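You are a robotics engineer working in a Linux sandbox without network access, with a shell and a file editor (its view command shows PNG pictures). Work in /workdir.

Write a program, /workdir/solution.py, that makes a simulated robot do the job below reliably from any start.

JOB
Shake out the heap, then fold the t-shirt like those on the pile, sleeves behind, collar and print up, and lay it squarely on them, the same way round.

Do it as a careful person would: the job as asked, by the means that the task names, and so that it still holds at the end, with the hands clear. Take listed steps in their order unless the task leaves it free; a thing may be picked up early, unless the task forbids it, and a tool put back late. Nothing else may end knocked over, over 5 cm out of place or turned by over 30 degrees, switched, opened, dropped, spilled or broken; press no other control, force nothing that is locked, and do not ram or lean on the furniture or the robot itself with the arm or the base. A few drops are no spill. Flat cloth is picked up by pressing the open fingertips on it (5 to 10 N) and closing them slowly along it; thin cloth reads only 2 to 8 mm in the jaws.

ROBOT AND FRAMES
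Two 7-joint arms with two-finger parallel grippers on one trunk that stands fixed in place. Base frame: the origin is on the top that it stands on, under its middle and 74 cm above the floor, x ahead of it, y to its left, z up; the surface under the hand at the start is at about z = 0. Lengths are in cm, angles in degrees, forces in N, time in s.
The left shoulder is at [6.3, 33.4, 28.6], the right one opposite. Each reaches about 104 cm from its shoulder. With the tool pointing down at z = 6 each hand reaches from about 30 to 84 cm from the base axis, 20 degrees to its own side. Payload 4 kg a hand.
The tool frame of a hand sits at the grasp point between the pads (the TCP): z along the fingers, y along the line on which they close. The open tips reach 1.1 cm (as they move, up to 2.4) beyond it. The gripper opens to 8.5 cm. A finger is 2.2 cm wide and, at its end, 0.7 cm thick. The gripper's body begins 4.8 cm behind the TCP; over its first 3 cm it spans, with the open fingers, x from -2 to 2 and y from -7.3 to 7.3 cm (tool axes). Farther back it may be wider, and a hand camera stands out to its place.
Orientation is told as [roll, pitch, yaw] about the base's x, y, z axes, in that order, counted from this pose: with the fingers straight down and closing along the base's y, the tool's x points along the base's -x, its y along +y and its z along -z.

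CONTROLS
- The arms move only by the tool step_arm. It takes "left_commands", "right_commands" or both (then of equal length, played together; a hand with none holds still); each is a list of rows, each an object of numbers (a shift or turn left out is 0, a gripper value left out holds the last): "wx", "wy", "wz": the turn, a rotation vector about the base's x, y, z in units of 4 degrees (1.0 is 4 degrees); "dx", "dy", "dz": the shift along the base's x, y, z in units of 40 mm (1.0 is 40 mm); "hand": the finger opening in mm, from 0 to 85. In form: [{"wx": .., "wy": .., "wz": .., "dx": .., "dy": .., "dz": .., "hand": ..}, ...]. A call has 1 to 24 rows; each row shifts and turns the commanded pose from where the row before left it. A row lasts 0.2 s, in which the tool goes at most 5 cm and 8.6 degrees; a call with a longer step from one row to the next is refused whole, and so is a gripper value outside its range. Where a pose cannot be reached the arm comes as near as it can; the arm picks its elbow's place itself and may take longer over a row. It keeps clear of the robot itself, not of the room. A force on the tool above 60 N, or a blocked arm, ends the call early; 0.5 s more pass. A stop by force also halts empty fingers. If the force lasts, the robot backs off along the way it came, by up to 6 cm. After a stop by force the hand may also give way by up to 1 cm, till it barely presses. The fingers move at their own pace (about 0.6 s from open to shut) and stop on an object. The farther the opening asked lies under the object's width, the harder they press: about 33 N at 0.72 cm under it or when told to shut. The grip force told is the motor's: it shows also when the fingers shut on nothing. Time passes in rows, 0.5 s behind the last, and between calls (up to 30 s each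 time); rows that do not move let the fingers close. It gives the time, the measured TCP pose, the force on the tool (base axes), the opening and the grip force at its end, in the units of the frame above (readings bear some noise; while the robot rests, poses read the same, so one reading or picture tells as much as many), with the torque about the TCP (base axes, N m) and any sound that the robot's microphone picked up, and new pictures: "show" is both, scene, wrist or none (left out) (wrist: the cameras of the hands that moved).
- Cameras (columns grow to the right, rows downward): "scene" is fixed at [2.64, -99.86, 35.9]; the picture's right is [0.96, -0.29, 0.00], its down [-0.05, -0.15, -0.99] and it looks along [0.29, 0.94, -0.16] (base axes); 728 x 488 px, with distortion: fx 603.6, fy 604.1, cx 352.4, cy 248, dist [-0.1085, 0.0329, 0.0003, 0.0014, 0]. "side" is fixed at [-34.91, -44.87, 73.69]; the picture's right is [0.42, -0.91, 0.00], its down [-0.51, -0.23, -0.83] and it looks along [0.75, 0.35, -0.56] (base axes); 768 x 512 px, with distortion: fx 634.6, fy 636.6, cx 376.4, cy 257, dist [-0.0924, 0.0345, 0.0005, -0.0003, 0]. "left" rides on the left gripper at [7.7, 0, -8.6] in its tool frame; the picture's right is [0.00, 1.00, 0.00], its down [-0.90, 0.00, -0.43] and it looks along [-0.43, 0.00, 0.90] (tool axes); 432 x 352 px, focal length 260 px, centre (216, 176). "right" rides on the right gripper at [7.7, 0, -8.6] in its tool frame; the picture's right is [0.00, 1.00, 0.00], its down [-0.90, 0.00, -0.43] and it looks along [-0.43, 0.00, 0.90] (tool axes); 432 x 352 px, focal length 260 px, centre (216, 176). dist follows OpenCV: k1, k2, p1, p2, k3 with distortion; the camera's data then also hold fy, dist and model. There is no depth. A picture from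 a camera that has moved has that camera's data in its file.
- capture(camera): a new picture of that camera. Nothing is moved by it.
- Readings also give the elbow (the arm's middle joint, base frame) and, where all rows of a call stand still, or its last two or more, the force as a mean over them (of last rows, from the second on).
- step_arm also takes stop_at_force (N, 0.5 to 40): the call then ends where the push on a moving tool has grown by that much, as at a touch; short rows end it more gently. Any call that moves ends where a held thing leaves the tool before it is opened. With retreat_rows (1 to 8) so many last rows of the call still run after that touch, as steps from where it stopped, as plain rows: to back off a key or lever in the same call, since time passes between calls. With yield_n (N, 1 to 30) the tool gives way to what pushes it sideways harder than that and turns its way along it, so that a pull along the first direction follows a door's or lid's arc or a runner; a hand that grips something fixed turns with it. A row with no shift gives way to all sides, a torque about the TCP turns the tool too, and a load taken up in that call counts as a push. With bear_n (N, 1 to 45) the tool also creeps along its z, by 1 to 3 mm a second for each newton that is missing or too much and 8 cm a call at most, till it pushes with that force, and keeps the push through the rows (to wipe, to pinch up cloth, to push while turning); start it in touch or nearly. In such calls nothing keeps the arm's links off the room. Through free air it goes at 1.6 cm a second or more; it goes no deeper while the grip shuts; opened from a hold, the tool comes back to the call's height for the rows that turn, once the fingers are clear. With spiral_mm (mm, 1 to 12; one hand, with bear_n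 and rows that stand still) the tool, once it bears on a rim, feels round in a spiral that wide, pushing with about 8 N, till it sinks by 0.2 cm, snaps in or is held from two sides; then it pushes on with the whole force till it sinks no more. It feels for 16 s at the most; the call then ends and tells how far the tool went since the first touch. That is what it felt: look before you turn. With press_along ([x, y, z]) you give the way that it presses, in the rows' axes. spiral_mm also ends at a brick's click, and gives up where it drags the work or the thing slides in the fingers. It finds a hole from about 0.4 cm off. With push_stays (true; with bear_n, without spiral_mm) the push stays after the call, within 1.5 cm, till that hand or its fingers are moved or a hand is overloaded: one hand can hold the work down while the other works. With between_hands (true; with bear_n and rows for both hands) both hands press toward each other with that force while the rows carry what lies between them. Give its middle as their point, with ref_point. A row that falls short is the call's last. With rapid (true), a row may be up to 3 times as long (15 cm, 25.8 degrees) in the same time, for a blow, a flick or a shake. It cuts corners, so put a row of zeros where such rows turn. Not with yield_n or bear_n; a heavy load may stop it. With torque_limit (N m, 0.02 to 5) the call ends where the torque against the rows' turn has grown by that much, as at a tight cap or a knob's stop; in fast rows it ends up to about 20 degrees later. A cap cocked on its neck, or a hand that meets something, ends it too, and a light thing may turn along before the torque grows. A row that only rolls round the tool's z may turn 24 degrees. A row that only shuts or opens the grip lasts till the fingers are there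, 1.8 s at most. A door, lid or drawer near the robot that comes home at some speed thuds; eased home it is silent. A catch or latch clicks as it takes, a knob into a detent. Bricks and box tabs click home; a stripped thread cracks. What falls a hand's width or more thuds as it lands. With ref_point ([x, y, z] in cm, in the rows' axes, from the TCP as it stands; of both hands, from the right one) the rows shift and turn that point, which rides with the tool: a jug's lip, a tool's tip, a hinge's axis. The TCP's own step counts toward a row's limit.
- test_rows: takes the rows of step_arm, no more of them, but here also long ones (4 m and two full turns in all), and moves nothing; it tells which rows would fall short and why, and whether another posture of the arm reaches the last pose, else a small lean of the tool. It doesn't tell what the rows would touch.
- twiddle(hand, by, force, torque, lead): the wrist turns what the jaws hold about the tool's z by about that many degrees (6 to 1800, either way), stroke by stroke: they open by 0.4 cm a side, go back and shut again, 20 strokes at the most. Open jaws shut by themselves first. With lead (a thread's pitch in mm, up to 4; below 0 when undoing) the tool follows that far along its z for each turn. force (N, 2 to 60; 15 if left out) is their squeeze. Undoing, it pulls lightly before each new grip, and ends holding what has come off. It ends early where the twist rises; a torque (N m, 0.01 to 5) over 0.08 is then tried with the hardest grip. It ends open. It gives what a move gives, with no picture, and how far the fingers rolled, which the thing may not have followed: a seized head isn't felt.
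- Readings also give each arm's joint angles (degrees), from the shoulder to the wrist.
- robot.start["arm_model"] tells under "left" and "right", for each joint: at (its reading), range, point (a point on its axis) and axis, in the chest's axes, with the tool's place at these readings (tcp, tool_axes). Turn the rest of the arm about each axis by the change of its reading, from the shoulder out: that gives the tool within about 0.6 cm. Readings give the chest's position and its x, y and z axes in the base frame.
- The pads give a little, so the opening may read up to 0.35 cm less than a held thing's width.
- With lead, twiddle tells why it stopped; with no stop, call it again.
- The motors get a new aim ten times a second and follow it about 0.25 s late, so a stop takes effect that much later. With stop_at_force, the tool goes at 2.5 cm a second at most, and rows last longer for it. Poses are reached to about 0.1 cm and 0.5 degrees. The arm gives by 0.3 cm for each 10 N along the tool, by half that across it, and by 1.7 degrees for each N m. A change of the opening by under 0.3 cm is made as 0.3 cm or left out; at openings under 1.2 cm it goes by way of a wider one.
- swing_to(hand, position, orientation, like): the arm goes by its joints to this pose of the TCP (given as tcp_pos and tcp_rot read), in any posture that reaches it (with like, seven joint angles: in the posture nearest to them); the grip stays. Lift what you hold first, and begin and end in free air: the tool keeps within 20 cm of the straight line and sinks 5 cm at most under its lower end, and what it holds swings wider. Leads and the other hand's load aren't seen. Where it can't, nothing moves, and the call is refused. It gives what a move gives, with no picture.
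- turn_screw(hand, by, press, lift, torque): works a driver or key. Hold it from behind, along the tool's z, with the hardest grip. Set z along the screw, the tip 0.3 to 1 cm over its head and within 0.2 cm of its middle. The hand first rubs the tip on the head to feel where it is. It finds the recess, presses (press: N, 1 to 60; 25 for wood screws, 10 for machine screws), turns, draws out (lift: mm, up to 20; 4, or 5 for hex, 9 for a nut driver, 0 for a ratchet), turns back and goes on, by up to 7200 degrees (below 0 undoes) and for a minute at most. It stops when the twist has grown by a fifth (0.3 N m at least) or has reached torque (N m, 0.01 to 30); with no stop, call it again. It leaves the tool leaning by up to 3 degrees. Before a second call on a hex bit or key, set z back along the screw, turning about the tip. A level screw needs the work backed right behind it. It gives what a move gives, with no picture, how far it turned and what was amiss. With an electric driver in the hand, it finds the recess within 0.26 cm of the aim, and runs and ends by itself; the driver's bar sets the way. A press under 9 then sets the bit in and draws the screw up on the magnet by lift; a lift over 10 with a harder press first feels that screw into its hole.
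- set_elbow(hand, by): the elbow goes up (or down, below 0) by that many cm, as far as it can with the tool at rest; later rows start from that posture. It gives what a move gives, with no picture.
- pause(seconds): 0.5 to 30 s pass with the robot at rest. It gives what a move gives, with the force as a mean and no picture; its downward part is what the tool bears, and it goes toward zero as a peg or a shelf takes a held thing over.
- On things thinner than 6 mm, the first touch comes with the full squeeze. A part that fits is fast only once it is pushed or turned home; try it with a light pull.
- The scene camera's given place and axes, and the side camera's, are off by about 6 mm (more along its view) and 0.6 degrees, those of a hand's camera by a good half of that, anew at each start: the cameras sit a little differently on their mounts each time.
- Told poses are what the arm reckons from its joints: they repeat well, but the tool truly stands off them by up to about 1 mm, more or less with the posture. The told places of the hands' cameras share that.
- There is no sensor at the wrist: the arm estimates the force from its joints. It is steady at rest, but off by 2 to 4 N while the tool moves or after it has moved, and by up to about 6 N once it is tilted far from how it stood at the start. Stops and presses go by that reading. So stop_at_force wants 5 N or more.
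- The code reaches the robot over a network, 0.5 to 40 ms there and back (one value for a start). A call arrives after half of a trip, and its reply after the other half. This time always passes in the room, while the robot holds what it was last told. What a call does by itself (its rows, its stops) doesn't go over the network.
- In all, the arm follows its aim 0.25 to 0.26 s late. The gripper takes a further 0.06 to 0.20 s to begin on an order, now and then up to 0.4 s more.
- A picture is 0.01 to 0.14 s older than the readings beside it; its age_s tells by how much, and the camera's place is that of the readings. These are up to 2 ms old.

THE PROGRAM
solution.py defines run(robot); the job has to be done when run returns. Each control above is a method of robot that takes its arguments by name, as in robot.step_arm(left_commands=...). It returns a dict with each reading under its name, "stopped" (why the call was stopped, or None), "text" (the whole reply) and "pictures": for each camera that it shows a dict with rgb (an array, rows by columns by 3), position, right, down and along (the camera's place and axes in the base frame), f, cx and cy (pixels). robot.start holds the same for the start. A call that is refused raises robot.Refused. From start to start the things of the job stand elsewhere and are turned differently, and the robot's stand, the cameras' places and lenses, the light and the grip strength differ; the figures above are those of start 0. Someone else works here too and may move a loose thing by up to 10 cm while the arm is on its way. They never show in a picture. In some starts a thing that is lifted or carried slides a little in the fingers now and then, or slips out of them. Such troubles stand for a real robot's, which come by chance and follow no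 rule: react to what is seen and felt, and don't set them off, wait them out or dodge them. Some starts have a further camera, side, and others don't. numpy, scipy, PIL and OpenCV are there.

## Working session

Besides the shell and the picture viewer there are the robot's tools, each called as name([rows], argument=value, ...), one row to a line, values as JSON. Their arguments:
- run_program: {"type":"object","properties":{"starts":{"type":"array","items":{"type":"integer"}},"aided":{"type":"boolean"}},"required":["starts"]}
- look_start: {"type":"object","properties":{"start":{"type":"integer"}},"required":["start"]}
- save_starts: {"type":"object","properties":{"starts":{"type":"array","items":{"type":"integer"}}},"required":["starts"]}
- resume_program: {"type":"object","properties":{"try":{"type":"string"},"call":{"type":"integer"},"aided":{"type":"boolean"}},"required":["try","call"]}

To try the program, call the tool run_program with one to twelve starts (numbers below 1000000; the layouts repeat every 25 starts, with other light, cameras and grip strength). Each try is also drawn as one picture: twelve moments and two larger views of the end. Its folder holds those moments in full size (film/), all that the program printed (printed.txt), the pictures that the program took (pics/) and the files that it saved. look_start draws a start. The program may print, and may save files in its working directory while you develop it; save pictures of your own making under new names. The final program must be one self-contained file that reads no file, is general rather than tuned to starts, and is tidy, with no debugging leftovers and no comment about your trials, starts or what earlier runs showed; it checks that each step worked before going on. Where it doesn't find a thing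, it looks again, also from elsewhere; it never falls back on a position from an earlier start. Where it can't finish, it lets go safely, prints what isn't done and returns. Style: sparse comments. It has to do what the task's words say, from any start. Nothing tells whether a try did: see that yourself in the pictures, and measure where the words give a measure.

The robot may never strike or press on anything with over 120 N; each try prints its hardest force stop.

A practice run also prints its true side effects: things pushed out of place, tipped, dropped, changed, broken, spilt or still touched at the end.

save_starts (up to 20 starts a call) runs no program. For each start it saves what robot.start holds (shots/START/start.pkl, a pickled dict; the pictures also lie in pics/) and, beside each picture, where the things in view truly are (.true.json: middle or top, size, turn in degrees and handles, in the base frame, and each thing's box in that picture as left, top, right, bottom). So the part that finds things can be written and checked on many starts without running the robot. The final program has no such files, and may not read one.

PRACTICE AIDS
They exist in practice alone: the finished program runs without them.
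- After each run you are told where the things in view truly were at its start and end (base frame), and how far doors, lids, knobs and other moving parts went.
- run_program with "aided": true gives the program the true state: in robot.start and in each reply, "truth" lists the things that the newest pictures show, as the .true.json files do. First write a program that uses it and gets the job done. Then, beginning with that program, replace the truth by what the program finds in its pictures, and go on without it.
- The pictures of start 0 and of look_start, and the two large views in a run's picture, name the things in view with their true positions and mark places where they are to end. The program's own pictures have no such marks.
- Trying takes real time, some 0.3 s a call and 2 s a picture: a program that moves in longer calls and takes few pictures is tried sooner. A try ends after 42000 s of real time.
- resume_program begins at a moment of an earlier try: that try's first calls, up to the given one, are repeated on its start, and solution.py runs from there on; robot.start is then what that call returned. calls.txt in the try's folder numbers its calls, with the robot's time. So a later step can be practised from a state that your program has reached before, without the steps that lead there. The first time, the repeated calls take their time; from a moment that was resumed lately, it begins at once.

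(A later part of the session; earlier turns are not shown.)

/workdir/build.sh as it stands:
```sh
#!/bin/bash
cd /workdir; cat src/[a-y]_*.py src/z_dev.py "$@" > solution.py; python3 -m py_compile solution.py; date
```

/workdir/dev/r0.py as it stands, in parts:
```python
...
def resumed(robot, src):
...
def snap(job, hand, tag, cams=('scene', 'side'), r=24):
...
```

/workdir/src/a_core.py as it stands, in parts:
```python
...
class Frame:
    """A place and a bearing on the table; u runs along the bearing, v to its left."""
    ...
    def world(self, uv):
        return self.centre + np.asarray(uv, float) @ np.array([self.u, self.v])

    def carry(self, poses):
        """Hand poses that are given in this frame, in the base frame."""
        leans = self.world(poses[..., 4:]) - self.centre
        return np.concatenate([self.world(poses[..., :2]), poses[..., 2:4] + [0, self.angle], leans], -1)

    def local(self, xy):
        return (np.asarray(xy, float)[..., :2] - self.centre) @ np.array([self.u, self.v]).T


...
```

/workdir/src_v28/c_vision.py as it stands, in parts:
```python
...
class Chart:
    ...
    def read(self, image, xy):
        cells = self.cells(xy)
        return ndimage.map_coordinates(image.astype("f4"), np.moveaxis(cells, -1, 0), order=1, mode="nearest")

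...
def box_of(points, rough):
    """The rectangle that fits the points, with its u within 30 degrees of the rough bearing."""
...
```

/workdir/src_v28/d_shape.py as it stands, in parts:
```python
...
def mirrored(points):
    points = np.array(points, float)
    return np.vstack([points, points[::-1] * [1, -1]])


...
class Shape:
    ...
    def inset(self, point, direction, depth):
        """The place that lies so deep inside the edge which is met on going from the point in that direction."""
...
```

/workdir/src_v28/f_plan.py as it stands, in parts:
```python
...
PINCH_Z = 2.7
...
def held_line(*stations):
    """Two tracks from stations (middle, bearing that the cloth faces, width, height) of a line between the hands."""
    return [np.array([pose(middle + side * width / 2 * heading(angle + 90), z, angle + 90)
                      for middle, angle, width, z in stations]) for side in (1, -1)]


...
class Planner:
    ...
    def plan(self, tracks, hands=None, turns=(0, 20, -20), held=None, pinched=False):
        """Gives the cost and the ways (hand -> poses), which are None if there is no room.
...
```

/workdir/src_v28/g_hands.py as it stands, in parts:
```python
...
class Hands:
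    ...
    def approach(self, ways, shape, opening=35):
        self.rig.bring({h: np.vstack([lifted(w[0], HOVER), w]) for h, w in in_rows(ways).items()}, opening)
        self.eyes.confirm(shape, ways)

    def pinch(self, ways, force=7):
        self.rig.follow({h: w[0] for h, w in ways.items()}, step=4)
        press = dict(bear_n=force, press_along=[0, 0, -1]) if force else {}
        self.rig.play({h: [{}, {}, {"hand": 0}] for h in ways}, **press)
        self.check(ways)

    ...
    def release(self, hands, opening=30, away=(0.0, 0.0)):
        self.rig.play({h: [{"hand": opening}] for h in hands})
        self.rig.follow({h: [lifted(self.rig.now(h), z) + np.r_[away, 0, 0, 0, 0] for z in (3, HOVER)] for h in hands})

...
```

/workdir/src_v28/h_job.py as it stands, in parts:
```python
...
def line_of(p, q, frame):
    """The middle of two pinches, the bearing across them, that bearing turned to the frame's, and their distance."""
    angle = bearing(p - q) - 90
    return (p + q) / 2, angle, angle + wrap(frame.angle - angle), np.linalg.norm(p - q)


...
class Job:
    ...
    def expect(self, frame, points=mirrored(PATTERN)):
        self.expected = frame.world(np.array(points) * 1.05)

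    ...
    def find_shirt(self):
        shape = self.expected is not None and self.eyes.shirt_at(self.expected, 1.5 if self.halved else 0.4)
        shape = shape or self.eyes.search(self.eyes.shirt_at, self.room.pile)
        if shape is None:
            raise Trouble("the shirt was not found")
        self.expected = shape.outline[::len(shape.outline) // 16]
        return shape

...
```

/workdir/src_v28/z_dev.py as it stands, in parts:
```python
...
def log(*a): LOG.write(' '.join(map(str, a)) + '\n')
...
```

```bash
cd /workdir && for f in dev/t1.py dev/t2.py dev/r0.py dev/r4.py dev/r5.py dev/v1.py dev/fake.py dev/fakeall.sh dev/load.py dev/ed.py dev/story.py dev/tile.py dev/snaps.py dev/views.py; do echo "#### $f"; cat $f; done
```

```text
#### dev/t1.py
exec(open('/workdir/dev/load.py').read())
FR={2:(37,15,150),22:(34,6,195),18:(37,15,150),9:(37,15,135),24:(37,15,135),3:(37,15,150),8:(37,15,150),12:(37,15,150),19:(34,9,120),20:(37,15,150)}
for i,f in FR.items():
  for sh in (0,4,8):
    if len(sys.argv)>1 and str(i) not in sys.argv[1:]: continue
    s,room,h=layout(i);p=room.pile;p.length,p.width,p.top=22.3,18.5,4.7
    F=Frame(f[:2],f[2]+180);T=Transfer(room,F.world([(0,6.5),(0,-6.5)]),Frame(p.world((-10.5+sh,0)),p.angle));t0=time.time();o=[]
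    for fl in ((0,0),(0,1)):
      for pitch in (45,75):
        c,x=T.solve(fl,(3,-16) if p.centre[0]<0 else T.aim[8,:2],pitch);w=T.ways(x,fl)
        o.append((c,fl,room.spare(in_rows(w)),x,w))
    c,fl,sp,x,w=min(o,key=lambda o:o[0])
    print(i,round(wrap(p.angle)),sh,' '.join(f'{a[0]:.0f}/{a[2]:.1f}' for a in o),fl,'end off',T.goal.local(x[-1,:2]),(x[-1]-T.aim[-1])[2:],f'{time.time()-t0:.1f}s')
    if len(sys.argv)>1: print(np.c_[x,room.alone('left',w['left'])[0],room.alone('left',w['left'])[2],room.alone('right',w['right'])[2]].round().astype(int))
#### dev/t2.py
exec(open('/workdir/dev/load.py').read())
for i,f,sh,fl,pitch in ((22,(34,6,195),8,(0,1),45),(18,(37,15,150),0,(0,1),45),(6,(40,-3,255),0,(0,1),45),(1,(34,-6,165),0,(1,1),45),(24,(37,15,135),4,(0,1),75)):
    s,room,h=layout(i);p=room.pile;p.length,p.width,p.top=22.3,18.5,4.7
    F=Frame(f[:2],f[2]+180);T=Transfer(room,F.world([(0,6.5),(0,-6.5)]),Frame(p.world((-10.5+sh,0)),p.angle))
    c,x=T.solve(fl,(3,-16) if p.centre[0]<0 else T.aim[8,:2],pitch);w=in_rows(T.ways(x,fl));print(i,c)
    for h in HANDS:
        q=room.alone(h,w[h])[2];k=np.abs(np.diff(q,axis=0)).max(1).argmax();print(h,k,len(q),q[max(k-1,0):k+3].round().astype(int).tolist())
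#### dev/r0.py
# resumed-run harness
RUNNO = int(os.path.basename(os.getcwd())[:3]) if INRUN else 0
def resumed(robot, src):
    robot = Spy(robot); d = f'/workdir/runs/{src}'
    job = Job.__new__(Job)
    st = pickle.load(open(f'/workdir/shots/{START%25}/start.pkl', 'rb'))
    if 'arm_model' in robot.start: st = robot.start
    job.room = Room(st, Table(*pickle.load(open(d + '/v000.pkl', 'rb'))[4]))
    p = pickle.load(open(d + '/pile.pkl', 'rb')); dump('pile', p)
    job.room.pile = Pile(p['centre'], p['angle'], p['length'], p['width'], p['top'])
    job.rig = Rig(robot, job.room); job.eyes, job.planner = Eyes(job.rig), Planner(job.room); job.hands = Hands(job.rig, job.eyes)
    job.places = job.expected = job.frame = None; job.folded, job.halved = frozenset(), False; job.history = []
    JOB.append(job); job.rig.settle(); job.eyes.confirm = lambda *a: None
    return job
SN = []
def snap(job, hand, tag, cams=('scene', 'side'), r=24):
    p = job.rig.now(hand)[:3] * [1, 1, .55]; ims = []
    for cam in cams:
        try: pic = job.rig.picture(cam)
        except Exception: continue
        u, v = project(pic, p); k = pic['f'] * r / rays(pic, p)[2]
        M = np.array([[k / 140, 0, u - k], [0, k / 140, v - k]], 'f4')
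        im = cv2.warpAffine(pic['rgb'][..., ::-1], M, (280, 280), flags=cv2.WARP_INVERSE_MAP | cv2.INTER_CUBIC)
        cv2.putText(im, f'{RUNNO} {tag}', (2, 13), 0, .45, (0, 0, 255), 1); cv2.imwrite(f'snap_{len(SN):02d}.png', im); SN.append(1)
#### dev/r4.py
def two(job, ang, half, top, turn, tag, lean=15):
    shape = job.find_shirt()
    box, size = box_of(shape.chart.xy[shape.mask], ang); log('BOX', box.centre, box.angle, size)
    grips = [shape.inset(box.world((-9, s * half)), -box.u, 0.3) for s in (1, -1)]
    mid, a, _, span = line_of(*grips, box)
    G = Frame((41, 3), a + turn)
    st = [(mid, a, span, PINCH_Z), (mid + 3 * box.u * (top > 20), a, span + .5, top / 2 + 1), (mid + 6 * box.u * (top > 20), a, span + .5, top), (G.world((16, 0)), G.angle, span + .5, top)]
    st += [(G.world((14, 0)), G.angle, span + .5, min(top, 21.5)), (G.world((2, 0)), G.angle, span + .5, min(top, 14)), (G.world((-8, 0)), G.angle, span + .5, 6), (G.world((-11, 0)), G.angle, span + .5, 3.5)]
    job.history.append(tag)
    ways = job.plan(held_line(*st), turns=(0,))
    job.hands.approach(ways, shape); job.hands.pinch(ways); snap(job, 'right', tag + ' pinch', ('scene',))
    for i, j in ((1, 3), (3, 5), (5, 6), (6, 9)):
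        job.hands.carry(ways, slice(i, j), 3.5); snap(job, 'right', f'{tag} {j}', ('scene',))
    job.hands.release(ways, 35)
    job.expect(G, mirrored([(-12, 11), (12, 11)])); job.find_shirt()
def run(robot):
    job = resumed(robot, '016_start202'); job.halved = True
    job.expect(Frame((47.8, 2.8), 316), mirrored([(-12, 11), (12, 11)]))
    two(job, 316, *{29: (6.5, 27, 44), 30: (5, 27, 44), 31: (6.5, 10, 44)}[RUNNO], 'two')
#### dev/r5.py
def run(robot):
    room = Room(robot.start, Table((80.9, 11), -45)); rig = Rig(robot, room)
    def test(ways, tag):
        ways = {h: rig.from_here(h, w) for h, w in ways.items()}
        t = time.time()
        try: r = robot.test_rows(**{h + '_commands': rig.rows(w) for h, w in ways.items()})
        except robot.Refused as e: r = str(e)
        log(tag, f'{time.time()-t:.1f}s', r if isinstance(r, str) else {k: v for k, v in r.items() if k != 'pictures'})
    log(robot.start['arm_model'])
    log(rig.now('left'), rig.now('right'))
    test({'left': [pose((30, 0), 30, 0), pose((0, 0), 30, 0)]}, 'into mast')
    test({'left': [pose((30, -20), 30, 0), pose((6, -33), 30, 0)]}, 'into base')
    test({'left': [pose((20, -16), 30, 0), pose((0, -18), 28, 0, (10, 10)), pose((-15, -16), 27, 0, (30, 5)), pose((-25, -8), 15, 0, (45, -15)), pose((-31.5, -2.6), 8, 0, (45, -25))]}, 'gap')
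    test({'left': [pose((40, -20), 30, 0), pose((40, -25), 30, 0)], 'right': [pose((40, -40), 30, 0), pose((40, -30), 30, 0)]}, 'hands')
    test({'left': [pose((40, -20), 30, 0), pose((60, -80), 30, 0)]}, 'far')
#### dev/v1.py
MOST_MOVES=10
_carry = Hands.carry
def _carry2(self, ways, part=slice(1, None), step=4.8):
    if JOB[0].history[-1] != 'stack' or not INRUN: return _carry(self, ways, part, step)
    (h, w), = ways.items(); n = len(w); cuts = sorted({1, n} | {max(1, n - k) for k in (12, 8, 4)})
    for i, j in zip(cuts, cuts[1:]):
        _carry(self, ways, slice(i, j), step)
        if j < n: snap(JOB[0], h, f'{START} {j-n}', ('side',) if 'side' in self.rig.robot.start['pictures'] and w[-1, 0] < 0 else ('scene',), 22)
Hands.carry = _carry2
#### dev/fake.py
# dry run without the simulator: python3 dev/fake.py START [v]
import sys,pickle,json,glob,numpy as np
N=int(sys.argv[1]);src=open('/workdir/solution.py').read().replace("if INRUN and 'start' in os.getcwd() else 0",f"if 0 else {N}").replace("def dump(name, obj): pickle","def dump(name, obj): return\ndef dump2(name, obj): pickle")
exec(compile(src,'solution.py','exec'))
if len(sys.argv)<3:
    _log=log
    def log(*a):
        if not str(a[0]).startswith('#'): _log(*a)
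def disc(c,r): return np.array(c)+r*heading(np.arange(0,360,15)).T
class Fake:
    class Refused(Exception): pass
    def __init__(s):
        s.start=pickle.load(open(f'/workdir/shots/{N%25}/start.pkl','rb'));s.s=dict(s.start);s.s['stopped']=None;s.n=0
        T=[t for f in glob.glob(f'/workdir/shots/{N%25}/pics/*.true.json') for t in json.load(open(f))['things'] if 'own_corners' in t][0]
        c=np.array(T['own_corners'])[2:,:2];s.F=Frame(c.mean(0),bearing(c[0]-c[1])+90);s.poly=[(0,12.3),(6,7),(9.5,0),(8,-9),(0,-12.3),(-6,-6),(-8,2),(-5,9)]
        f=f'/workdir/runs/010_start{N%25}/layout.pkl';s.pile=Pile(*pickle.load(open(f,'rb'))[2]) if os.path.exists(f) else Pile((-20,-15),-45,21,18,4);s.folded=set();s.seam=False;s.stacked=False
    def step_arm(s,**kw):
        for h in HANDS:
            rows=kw.get(h+'_commands',[]);assert len(rows)<=24
            for r in rows:
                d=np.array([r.get(k,0) for k in('dx','dy','dz')])*4;w=np.array([r.get(k,0) for k in('wx','wy','wz')])*4
                assert kw.get('rapid') or (np.linalg.norm(d)<=5 and np.linalg.norm(w)<=8.6),(d,w)
                s.s[h+'_tcp_pos']=list(s.s[h+'_tcp_pos']+d);s.s[h+'_tcp_rot']=list((Rotation.from_rotvec(w,degrees=True)*Rotation.from_euler('xyz',s.s[h+'_tcp_rot'],degrees=True)).as_euler('xyz',degrees=True))
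                if 'hand' in r: s.s[h+'_width']=max(r['hand']/10,.3);s.s[h+'_finger_force']=30*(r['hand']==0)
        return dict(s.s)
    def pause(s,**k): return dict(s.s)
    set_elbow=swing_to=pause
    def capture(s,camera):
        if camera not in HANDS: return {'pictures':s.start['pictures']}
        R=Rotation.from_euler('xyz',s.s[camera+'_tcp_rot'],degrees=True).as_matrix()@DOWN_POSE
        p=dict(position=s.s[camera+'_tcp_pos']+R@CAMERA_AT,right=R@CAMERA_AXES[0],down=R@CAMERA_AXES[1],along=R@CAMERA_AXES[2],f=260,cx=216,cy=176)
        im=np.full((352,432,3),140,'u1');y,x=np.mgrid[:352,:432];d=((x-216)/260)[...,None]*p['right']+((y-176)/260)[...,None]*p['down']+p['along']
        def fill(F,o,z,col):
            uv=F.local(p['position']+d*((z-p['position'][2])/np.minimum(d[...,2:],-1e-3)));m=np.zeros((800,800),'u1');cv2.fillPoly(m,[(np.array(o)*10+400).astype('i4')],1)
            im[cv2.remap(m,(uv[...,0]*10+400).astype('f4'),(uv[...,1]*10+400).astype('f4'),0)>0]=col
        if not s.stacked: fill(s.F,s.poly,.4,(60,140,140))
        if getattr(s,'sun',0) and not s.stacked: fill(s.F,disc((7,0),3.5),.4,(230,190,50))
        if s.seam: fill(s.F,mirrored([(-11.2,15.5),(-10.9,15.5)]),.4,(40,100,100))
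        z=7 if s.stacked else 4;fill(s.pile,mirrored([(-10.5,8.8),(10.5,8.8)]),z,(60,140,140));fill(s.pile,disc((-4,0),3),z,(230,190,50));p['rgb']=im
        return {'pictures':{camera:p}}
FK=Fake();LAST=[0]
_wrap(Job,'expect',lambda j,r,f,*a:LAST.__setitem__(0,f))
def _rel(hands,r,ways,*a):
    j=JOB[0];m=j.history[-1];s=FK;s.seam=False
    if m=='draw': s.F=Frame(j.rig.now(list(ways)[0])[:2],s.F.angle)
    if m=='tips': s.F=LAST[0];s.poly=mirrored([(-13,16),(11,16),(17,23.5)]);s.seam=True
    if m=='hem': s.F=LAST[0];s.folded=set()
    if m.startswith('side'): s.folded.add(int(m[5:]))
    if m=='hem' or m.startswith('side'): s.poly=np.vstack([(np.array([(-21.7,9.2),(20,9.2),NECK,(19.8,0)] if k in s.folded else PATTERN[:3]+[(10,20),(14.5,18)]+PATTERN[4:])*[1,k])[::k] for k in(1,-1)])
    if m=='half': s.F=Frame(s.F.world((-1,0)),s.F.angle+180);s.poly=mirrored([(-.5,9.2),(20,9.2),NECK,(19.8,0)]);s.sun=True
    if m=='stack':
        e=j.rig.now(list(ways)[0]);s.stacked=s.pile.distance(e[:2])<0
        if not s.stacked: s.F=Frame(e,min([e[3]+90,e[3]-90],key=lambda a:-heading(a)@(list(ways.values())[0][-3,:2]-e[:2])))
_wrap(Hands,'release',_rel);MOST_MOVES=12;after=lambda j:0
run(FK);print(N,f'{time.time()-T0:.0f}s')
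#### dev/fakeall.sh
cd /workdir; mkdir -p dev/fk; (seq ${1:-0} ${2:-24}) | OPENBLAS_NUM_THREADS=1 xargs -P2 -I{} sh -c 'python3 dev/fake.py {} > dev/fk/{}.txt 2>&1'
for i in $(seq ${1:-0} ${2:-24}); do echo "$i $(grep FRAME dev/fk/$i.txt | tail -1 | sed 's/FRAME (array//') $(grep HISTORY dev/fk/$i.txt | tr -d "',[]" | sed 's/HISTORY//;s/side /s/g') $(grep TROUBLE dev/fk/$i.txt | sort | uniq -c | cut -c6-90 | tr '\n' ' ') $(tail -1 dev/fk/$i.txt | cut -c1-80)"; done
#### dev/load.py
import pickle,time,sys,json,glob,os
for f in sorted(glob.glob('/workdir/src/[a-y]_*.py')): exec(compile(open(f).read(),f,'exec'))
sys.path.insert(0,'/workdir/dev');from mont import mont
np.set_printoptions(precision=1, suppress=True, linewidth=200)
TB=pickle.load(open('/workdir/dev/tables.pkl','rb'))
def layout(i):
    s=pickle.load(open(f'/workdir/shots/{i}/start.pkl','rb'));T=Table(*TB[i]);room=Room(s,T)
    pile=Pile((-22,-14),-45,21,17.6,4.);heap=None
    f=f'/workdir/runs/010_start{i}/layout.pkl'
    if os.path.exists(f): pile=Pile(*pickle.load(open(f,'rb'))[2])
    for f in glob.glob(f'/workdir/shots/{i}/pics/*.true.json'):
        for t in json.load(open(f))['things']:
            if 'folded' in t['name'] and t['centre'][2]>3: pile=Pile(t['centre'],t['yaw']+90,21,17.6,4.)
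            if 'own_corners' in t: heap=t
    room.pile=pile
    return s,room,heap
#### dev/ed.py
def sub(f,a,b):
    f='/workdir/src/'+f if '/' not in f else f
    s=open(f).read();assert s.count(a)==1,(f,a,s.count(a));open(f,'w').write(s.replace(a,b,1))
def cut(f,a,b,new):
    f='/workdir/src/'+f if '/' not in f else f
    s=open(f).read();i=s.index(a);j=s.index(b,i) if b else len(s);open(f,'w').write(s[:i]+new+s[j:])
#### dev/story.py
# story.py RUN [starts]: one line per look
import sys,glob,re
for d in sorted(glob.glob(f'/workdir/runs/{int(sys.argv[1]):03d}_start*'),key=lambda d:int(d.split('start')[-1].split('_')[0])):
    n=d.split('start')[-1]
    if len(sys.argv)>2 and n not in sys.argv[2].split(','): continue
    o=[]
    for l in open(d+'/log.txt'):
        if l.startswith('LOOK'): m=re.match(r'LOOK (\d+) area (\d+) sun (\d+)',l);o.append(f' |{m[1]}:A{m[2]}'+(f'/s{m[3]}' if int(m[3])>3 else ''))
        elif l.startswith('SPREAD'): o.append(' S'+re.match(r'SPREAD (\[[^]]*\])',l)[1].replace(' ',''))
        elif l.startswith('MOVE'): o.append(' '+l[5:l.index('{')].strip().replace(' ',''))
        elif l.startswith('FRAME'): m=re.findall(r'-?\d+',l.replace('.0','').replace('64',''));o.append(' F'+(','.join(m[:3]) if m else 'none'))
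        elif l.startswith('TROUBLE'): o.append(' !'+l[8:].split('<')[0].strip().replace('the shirt has been ','').replace('the ','')[:60])
        elif l.startswith('CRASH'): o.append(' CRASH')
        elif l.startswith('#') and 'stopped' in l and 'stretch' not in l: o.append(' ['+l.split()[0]+' stop]')
    print(n+''.join(o))
#### dev/tile.py
# tile.py RUN half px cols start:tag,tag ... : top views with outline, planned pinches and truth
exec(open('/workdir/dev/sheet.py').read().split("if __name__")[0])
a=sys.argv;r=float(a[2]);s=float(a[3]);ims=[]
for item in a[5:]:
    n,tags=item.split(':');d=f'/workdir/runs/{int(a[1]):03d}_start{n}'
    tags=[os.path.basename(f)[5:-4] for f in sorted(glob.glob(d+'/look_*.pkl'),key=os.path.getmtime)] if tags=='*' else tags.split(',')
    for tag in tags:
        if not os.path.exists(f'{d}/look_{tag}.pkl'): continue
        i,t,c=pickle.load(open(f'{d}/look_{tag}.pkl','rb'));ang=0;z=.4
        if tag[0]=='e': pl=pickle.load(open(d+'/pile.pkl','rb'));ang=pl['angle'];z=6.5
        pic=getview(d,i)[0];im=top(pic,c,r,s,z,ang);F=Frame(c,ang)
        im=np.clip(im*(205/max(np.percentile(im,97),1)),0,255).astype('u1')
        px=lambda P:((r-F.local(np.atleast_2d(P))[:,::-1])*s).astype('i4')
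        if tag[0]=='e': cv2.polylines(im,[px(F.world(mirrored([(-11.45,9.45),(11.45,9.45)])))],True,(0,0,255),1)
        for k,p in enumerate(t.get('own_corners',[])+[t.get('neck',[0,0,0])]): cv2.circle(im,tuple(map(int,px(p[:2])[0])),2,[(0,0,255),(255,0,255),(0,255,255)][k//2],-1)
        name=''
        if os.path.exists(f'{d}/move_{tag}.pkl'):
            name,w=pickle.load(open(f'{d}/move_{tag}.pkl','rb'))
            for k in w.values(): e=heading(k[0,3]+90)*1.75;cv2.polylines(im,[px([k[0,:2]-e,k[0,:2]+e])],False,(255,255,255),2)
        cv2.putText(im,f'{n}:{tag} {name}',(2,13),0,.45,(0,0,255),1);ims.append(im)
mont(ims,'/workdir/dev/a.png',int(a[4]),ims[0].shape[1])
#### dev/snaps.py
# snaps.py cols RUN... : montage of the snapshots and the top views
import sys,glob,cv2,subprocess,numpy as np
sys.path.insert(0,'/workdir/dev');from mont import mont
exec(open('/workdir/dev/sheet.py').read().split("if __name__")[0])
ims=[]
for run in sys.argv[2:]:
    d=glob.glob(f'/workdir/runs/{int(run):03d}_start*')[0]
    for f in sorted(glob.glob(d+'/snap_*.png')+glob.glob(d+'/look_*.pkl'),key=os.path.getmtime):
        if f.endswith('png'): ims.append(cv2.imread(f));continue
        tag=os.path.basename(f)[5:-4];i,t,c=pickle.load(open(f,'rb'));ang=0;z=1.5;r=17.5;s=8
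        if tag[0]=='e': pl=pickle.load(open(d+'/pile.pkl','rb'));ang=pl['angle'];z=6.2
        elif os.path.exists(f'{d}/shape_{tag}.pkl') and np.ptp(pickle.load(open(f'{d}/shape_{tag}.pkl','rb'))[0],axis=0).max()>35: r,s=28,5
        im=top(getview(d,i)[0],c,r,s,z,ang);F=Frame(c,ang);im=np.clip(im*(205/max(np.percentile(im,97),1)),0,255).astype('u1')
        px=lambda P:((r-F.local(np.atleast_2d(P))[:,::-1])*s).astype('i4')
        if tag[0]=='e': cv2.polylines(im,[px(F.world(mirrored([(-11.45,9.45),(11.45,9.45)])))],True,(0,0,255),1)
        for k,p in enumerate(t.get('own_corners',[])+[t.get('neck',[0,0,0])]): cv2.circle(im,tuple(map(int,px(p[:2])[0])),2,[(0,0,255),(255,0,255),(0,255,255)][k//2],-1)
        if os.path.exists(f'{d}/move_{tag}.pkl'):
            for k in pickle.load(open(f'{d}/move_{tag}.pkl','rb'))[1].values(): e=heading(k[0,3]+90)*1.75;cv2.polylines(im,[px([k[0,:2]-e,k[0,:2]+e])],False,(255,255,255),2)
        cv2.putText(im,f"{run}:{tag} top {t.get('top_z')}",(2,13),0,.45,(0,0,255),1);ims.append(im)
mont(ims,'/workdir/dev/a.png',int(sys.argv[1]),int(os.environ.get('W',230)))
#### dev/views.py
exec(open('/workdir/dev/sheet.py').read().split("if __name__")[0])
_ST={}
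def view(d,i):
    q,poses,own,tb=getview(d,i);n=int(d.split('start')[-1].split('_')[0])%25
    if n not in _ST: _ST[n]=pickle.load(open(f'/workdir/shots/{n}/start.pkl','rb'))
    T=Table(*tb);return View(q,Room(_ST[n],T),poses,own),T
def shape_of(d,tag,z=0.4):
    i,t,c=pickle.load(open(f'{d}/look_{tag}.pkl','rb'));v,T=view(d,i);ch=Chart([v],T,z)
    b=min(ch.blobs(ch.cloth,100),key=lambda b:np.linalg.norm(ch.middle(b)-c));return Shape(ch,b),t,v
def shape_at(run,n,k,z=0.4):
    d=f'/workdir/runs/{run:03d}_start{n}';o,ids,_=pickle.load(open(f'{d}/shape_{k}.pkl','rb'));vs=[view(d,i) for i in ids]
    ch=Chart([v for v,_ in vs],vs[0][1],z);c=o.mean(0)
    return Shape(ch,min(ch.blobs(ch.cloth,100),key=lambda b:np.linalg.norm(ch.middle(b)-c)))
```

```bash
cd /workdir && cat > dev/r6.py <<'EOF'
def two(job, ang, half, depth, turn, tag, end=1):
    shape = job.find_shirt()
    box, size = box_of(shape.chart.xy[shape.mask], ang); log('BOX', box.centre, box.angle, size)
    grips = [shape.inset(box.world((9 * end, s * half)), end * box.u, depth) for s in (1, -1)]
    mid, a, _, span = line_of(*grips, box)
    G = Frame((41, 3), a + turn); top = 27; e = -end
    st = [(mid, a, span, PINCH_Z), (mid + 3 * box.u * e, a, span + .5, top / 2 + 1), (mid + 6 * box.u * e, a, span + .5, top), (G.world((16 * e, 0)), G.angle, span + .5, top)]
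    st += [(G.world((14 * e, 0)), G.angle, span + .5, 21.5), (G.world((2 * e, 0)), G.angle, span + .5, 14), (G.world((-8 * e, 0)), G.angle, span + .5, 6), (G.world((-11 * e, 0)), G.angle, span + .5, 3.5)]
    job.history.append(tag)
    ways = job.plan(held_line(*st), turns=(0,))
    job.hands.approach(ways, shape); job.hands.pinch(ways); snap(job, 'right', tag + ' pinch', ('scene',))
    for i, j in ((1, 3), (3, 5), (5, 6), (6, 9)):
        job.hands.carry(ways, slice(i, j), 3.5); snap(job, 'right', f'{tag} {j}', ('scene',))
    job.hands.release(ways, 35)
    job.expect(G, mirrored([(-12, 11), (12, 11)])); shape = job.find_shirt()
    box, size = box_of(shape.chart.xy[shape.mask], G.angle); log('BOX', G.local(box.centre), box.angle - G.angle, size)
def run(robot):
    job = resumed(robot, '016_start202'); job.halved = True
    job.expect(Frame((47.8, 2.8), 316), mirrored([(-12, 11), (12, 11)]))
    two(job, 316, 6.7, 1.3, 44, 'collar')
EOF
./build.sh dev/r0.py dev/r6.py; ls runs | tail -3
```

```text
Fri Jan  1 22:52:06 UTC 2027
028_start244
029_start202
030_start202
```

resume_program(try="016_start202", call=153, aided=true)

```text
start 202: the program crashed; ended at 262 s after 4 calls; force stops 0; side effects: none; picture: runs/031_start202/film.png
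truly, at the start (base frame, cm): rumpled teal t-shirt middle [13.8, 12.1, 3.2], its own corners (two of the hem, then the upper outer ends) [[9.0, 18.5, 0.1], [13.7, 12.9, 0.1], [8.3, 2.6, 0.1], [17.2, 21.0, 0.1]], the middle of its top edge [16.6, 3.9, 0.5], 21% lying open
truly, at the end (base frame, cm): rumpled teal t-shirt middle [47.1, 3.6, 1.4], its own corners (two of the hem, then the upper outer ends) [[54.3, -0.3, 0.9], [51.5, -3.7, 1.0], [47.9, -2.9, 0.9], [52.4, 9.2, 1.6]], the middle of its top edge [54.1, -4.3, 0.2], 27% lying open
Traceback (most recent call last):
  File "solution.py", line 1698, in run
    two(job, 316, 6.7, 1.3, 44, 'collar')
    ~~~^^^^^^^^^^^^^^^^^^^^^^^^^^^^^^^^^^
  File "solution.py", line 1688, in two
    ways = job.plan(held_line(*st), turns=(0,))
  File "solution.py", line 1355, in plan
    raise Trouble("no room for the arms")
<run_path>.Trouble: no room for the arms
```

```bash
cd /workdir && python3 - <<'EOF'
s=open('dev/r6.py').read()
s=s.replace("    two(job, 316, 6.7, 1.3, 44, 'collar')","""    pull(job, 316, 16)
    two(job, 316, 6.7, 1.3, 20, 'collar')""").replace("G = Frame((41, 3), a + turn)","G = Frame((36, 10), a + turn)")
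s=s.replace("def run(robot):","""def pull(job, ang, far):
    shape = job.find_shirt()
    box, size = box_of(shape.chart.xy[shape.mask], ang); log('BOX', box.centre, box.angle, size)
    grips = [shape.inset(box.world((-9, s * 6.5)), -box.u, 0.3) for s in (1, -1)]
    mid, a, _, span = line_of(*grips, box)
    job.history.append('pull')
    ways = job.plan(held_line((mid, a, span, PINCH_Z), (mid - box.u, a, span, 4), (mid - far * box.u, a, span, 3.5)), turns=(0,))
    job.hands.approach(ways, shape); job.hands.pinch(ways); job.hands.carry(ways, step=3); job.hands.release(ways, 35)
    job.expect(Frame(box.world((-far, 0)), a), mirrored([(-12, 11), (12, 11)]))
def run(robot):""")
open('dev/r6.py','w').write(s)
EOF
./build.sh dev/r0.py dev/r6.py
```

```text
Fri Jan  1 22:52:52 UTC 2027
```

resume_program(try="016_start202", call=153, aided=true)

```text
start 202: the program ran to its end; ended at 331 s after 39 calls; force stops 0; side effects: none; picture: runs/032_start202/film.png
truly, at the start (base frame, cm): rumpled teal t-shirt middle [13.8, 12.1, 3.2], its own corners (two of the hem, then the upper outer ends) [[9.0, 18.5, 0.1], [13.7, 12.9, 0.1], [8.3, 2.6, 0.1], [17.2, 21.0, 0.1]], the middle of its top edge [16.6, 3.9, 0.5], 21% lying open
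truly, at the end (base frame, cm): rumpled teal t-shirt middle [35.9, 10.6, 1.1], its own corners (two of the hem, then the upper outer ends) [[44.7, 13.4, 1.1], [43.7, 8.6, 0.9], [29.6, -8.5, 0.6], [33.7, 22.5, 2.3]], the middle of its top edge [47.8, 7.5, 0.2], 38% lying open
```

```bash
cd /workdir && grep -v '^#' runs/032*/log.txt | cut -c1-200; grep pinch runs/032*/log.txt | cut -c1-260; W=240 python3 dev/snaps.py 4 32
```

```text
LOOK 0 area 382 sun 40 at [47.4  3. ] views 1 hems [] open 0.27 top 3.6
BOX [47.8  2.8] 316.0 [21.8 18.1]
MOVE pull {'l': ([44.8, 14.7, 2.7, 45.1], [33.3, 25.9, 3.5]), 'r': ([35.6, 5.5, 2.7, 225.1], [24.1, 16.6, 3.5])}
LOOK 1 area 378 sun 38 at [36.  15.2] views 1 hems [] open 0.26 top 3.5
BOX [36.3 15.2] 322.0 [21.4 18. ]
MOVE collar {'l': ([47.2, 15.1, 2.7, 55.8], [48.4, 14.1, 3.5]), 'r': ([39.7, 4.0, 2.7, 55.8], [45.0, 0.6, 3.5])}
LOOK 2 area 559 sun 35 at [36.8  8.5] views 1 hems [4.8, 7.4] open 0.38 top 4.1
BOX [ 1.5 -1.6] 16.0 [22.8 30.8]
#9 [24s t=275.8] step_arm/3 run>pull>pinch  l [44.9, 14.7, 3.0] F[-1.0, 0.5, 7.1] w3.55/1.5 q[19, 43, 5, 104, -25, 43, -40] | r [35.7, 5.7, 3.1] F[0.3, -0.8, 7.4] w3.6/0.9 q[52, 40, -2, 114, 19, 12, 153]
#10 [66s t=277.3] step_arm/3 run>pull>pinch  l [45.0, 14.6, 3.2] F[0.6, 0.1, 7.2] w0.43/35.5 q[19, 43, 6, 104, -25, 43, -40] | r [35.8, 5.7, 3.3] F[1.0, -2.1, 8.7] w0.6/34.6 q[52, 39, -2, 114, 19, 13, 153]
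#23 [231s t=305.3] step_arm/3 run>two>pinch  l [47.3, 15.1, 3.1] F[-1.5, -0.3, 13.4] w3.6/1.4 q[12, 50, 11, 95, -41, 60, -31] | r [39.8, 4.1, 3.1] F[-0.4, -0.4, 8.2] w3.48/0.8 q[51, 40, 8, 112, -30, 15, 38]
#24 [344s t=311.2] step_arm/3 run>two>pinch  l [47.3, 15.1, 3.4] F[-2.1, 0.9, 6.8] w0.24/34.8 q[13, 50, 11, 96, -41, 59, -31] | r [39.8, 4.2, 3.2] F[-1.4, -0.4, 7.1] w0.24/15.3 q[52, 40, 8, 111, -30, 16, 38]
```

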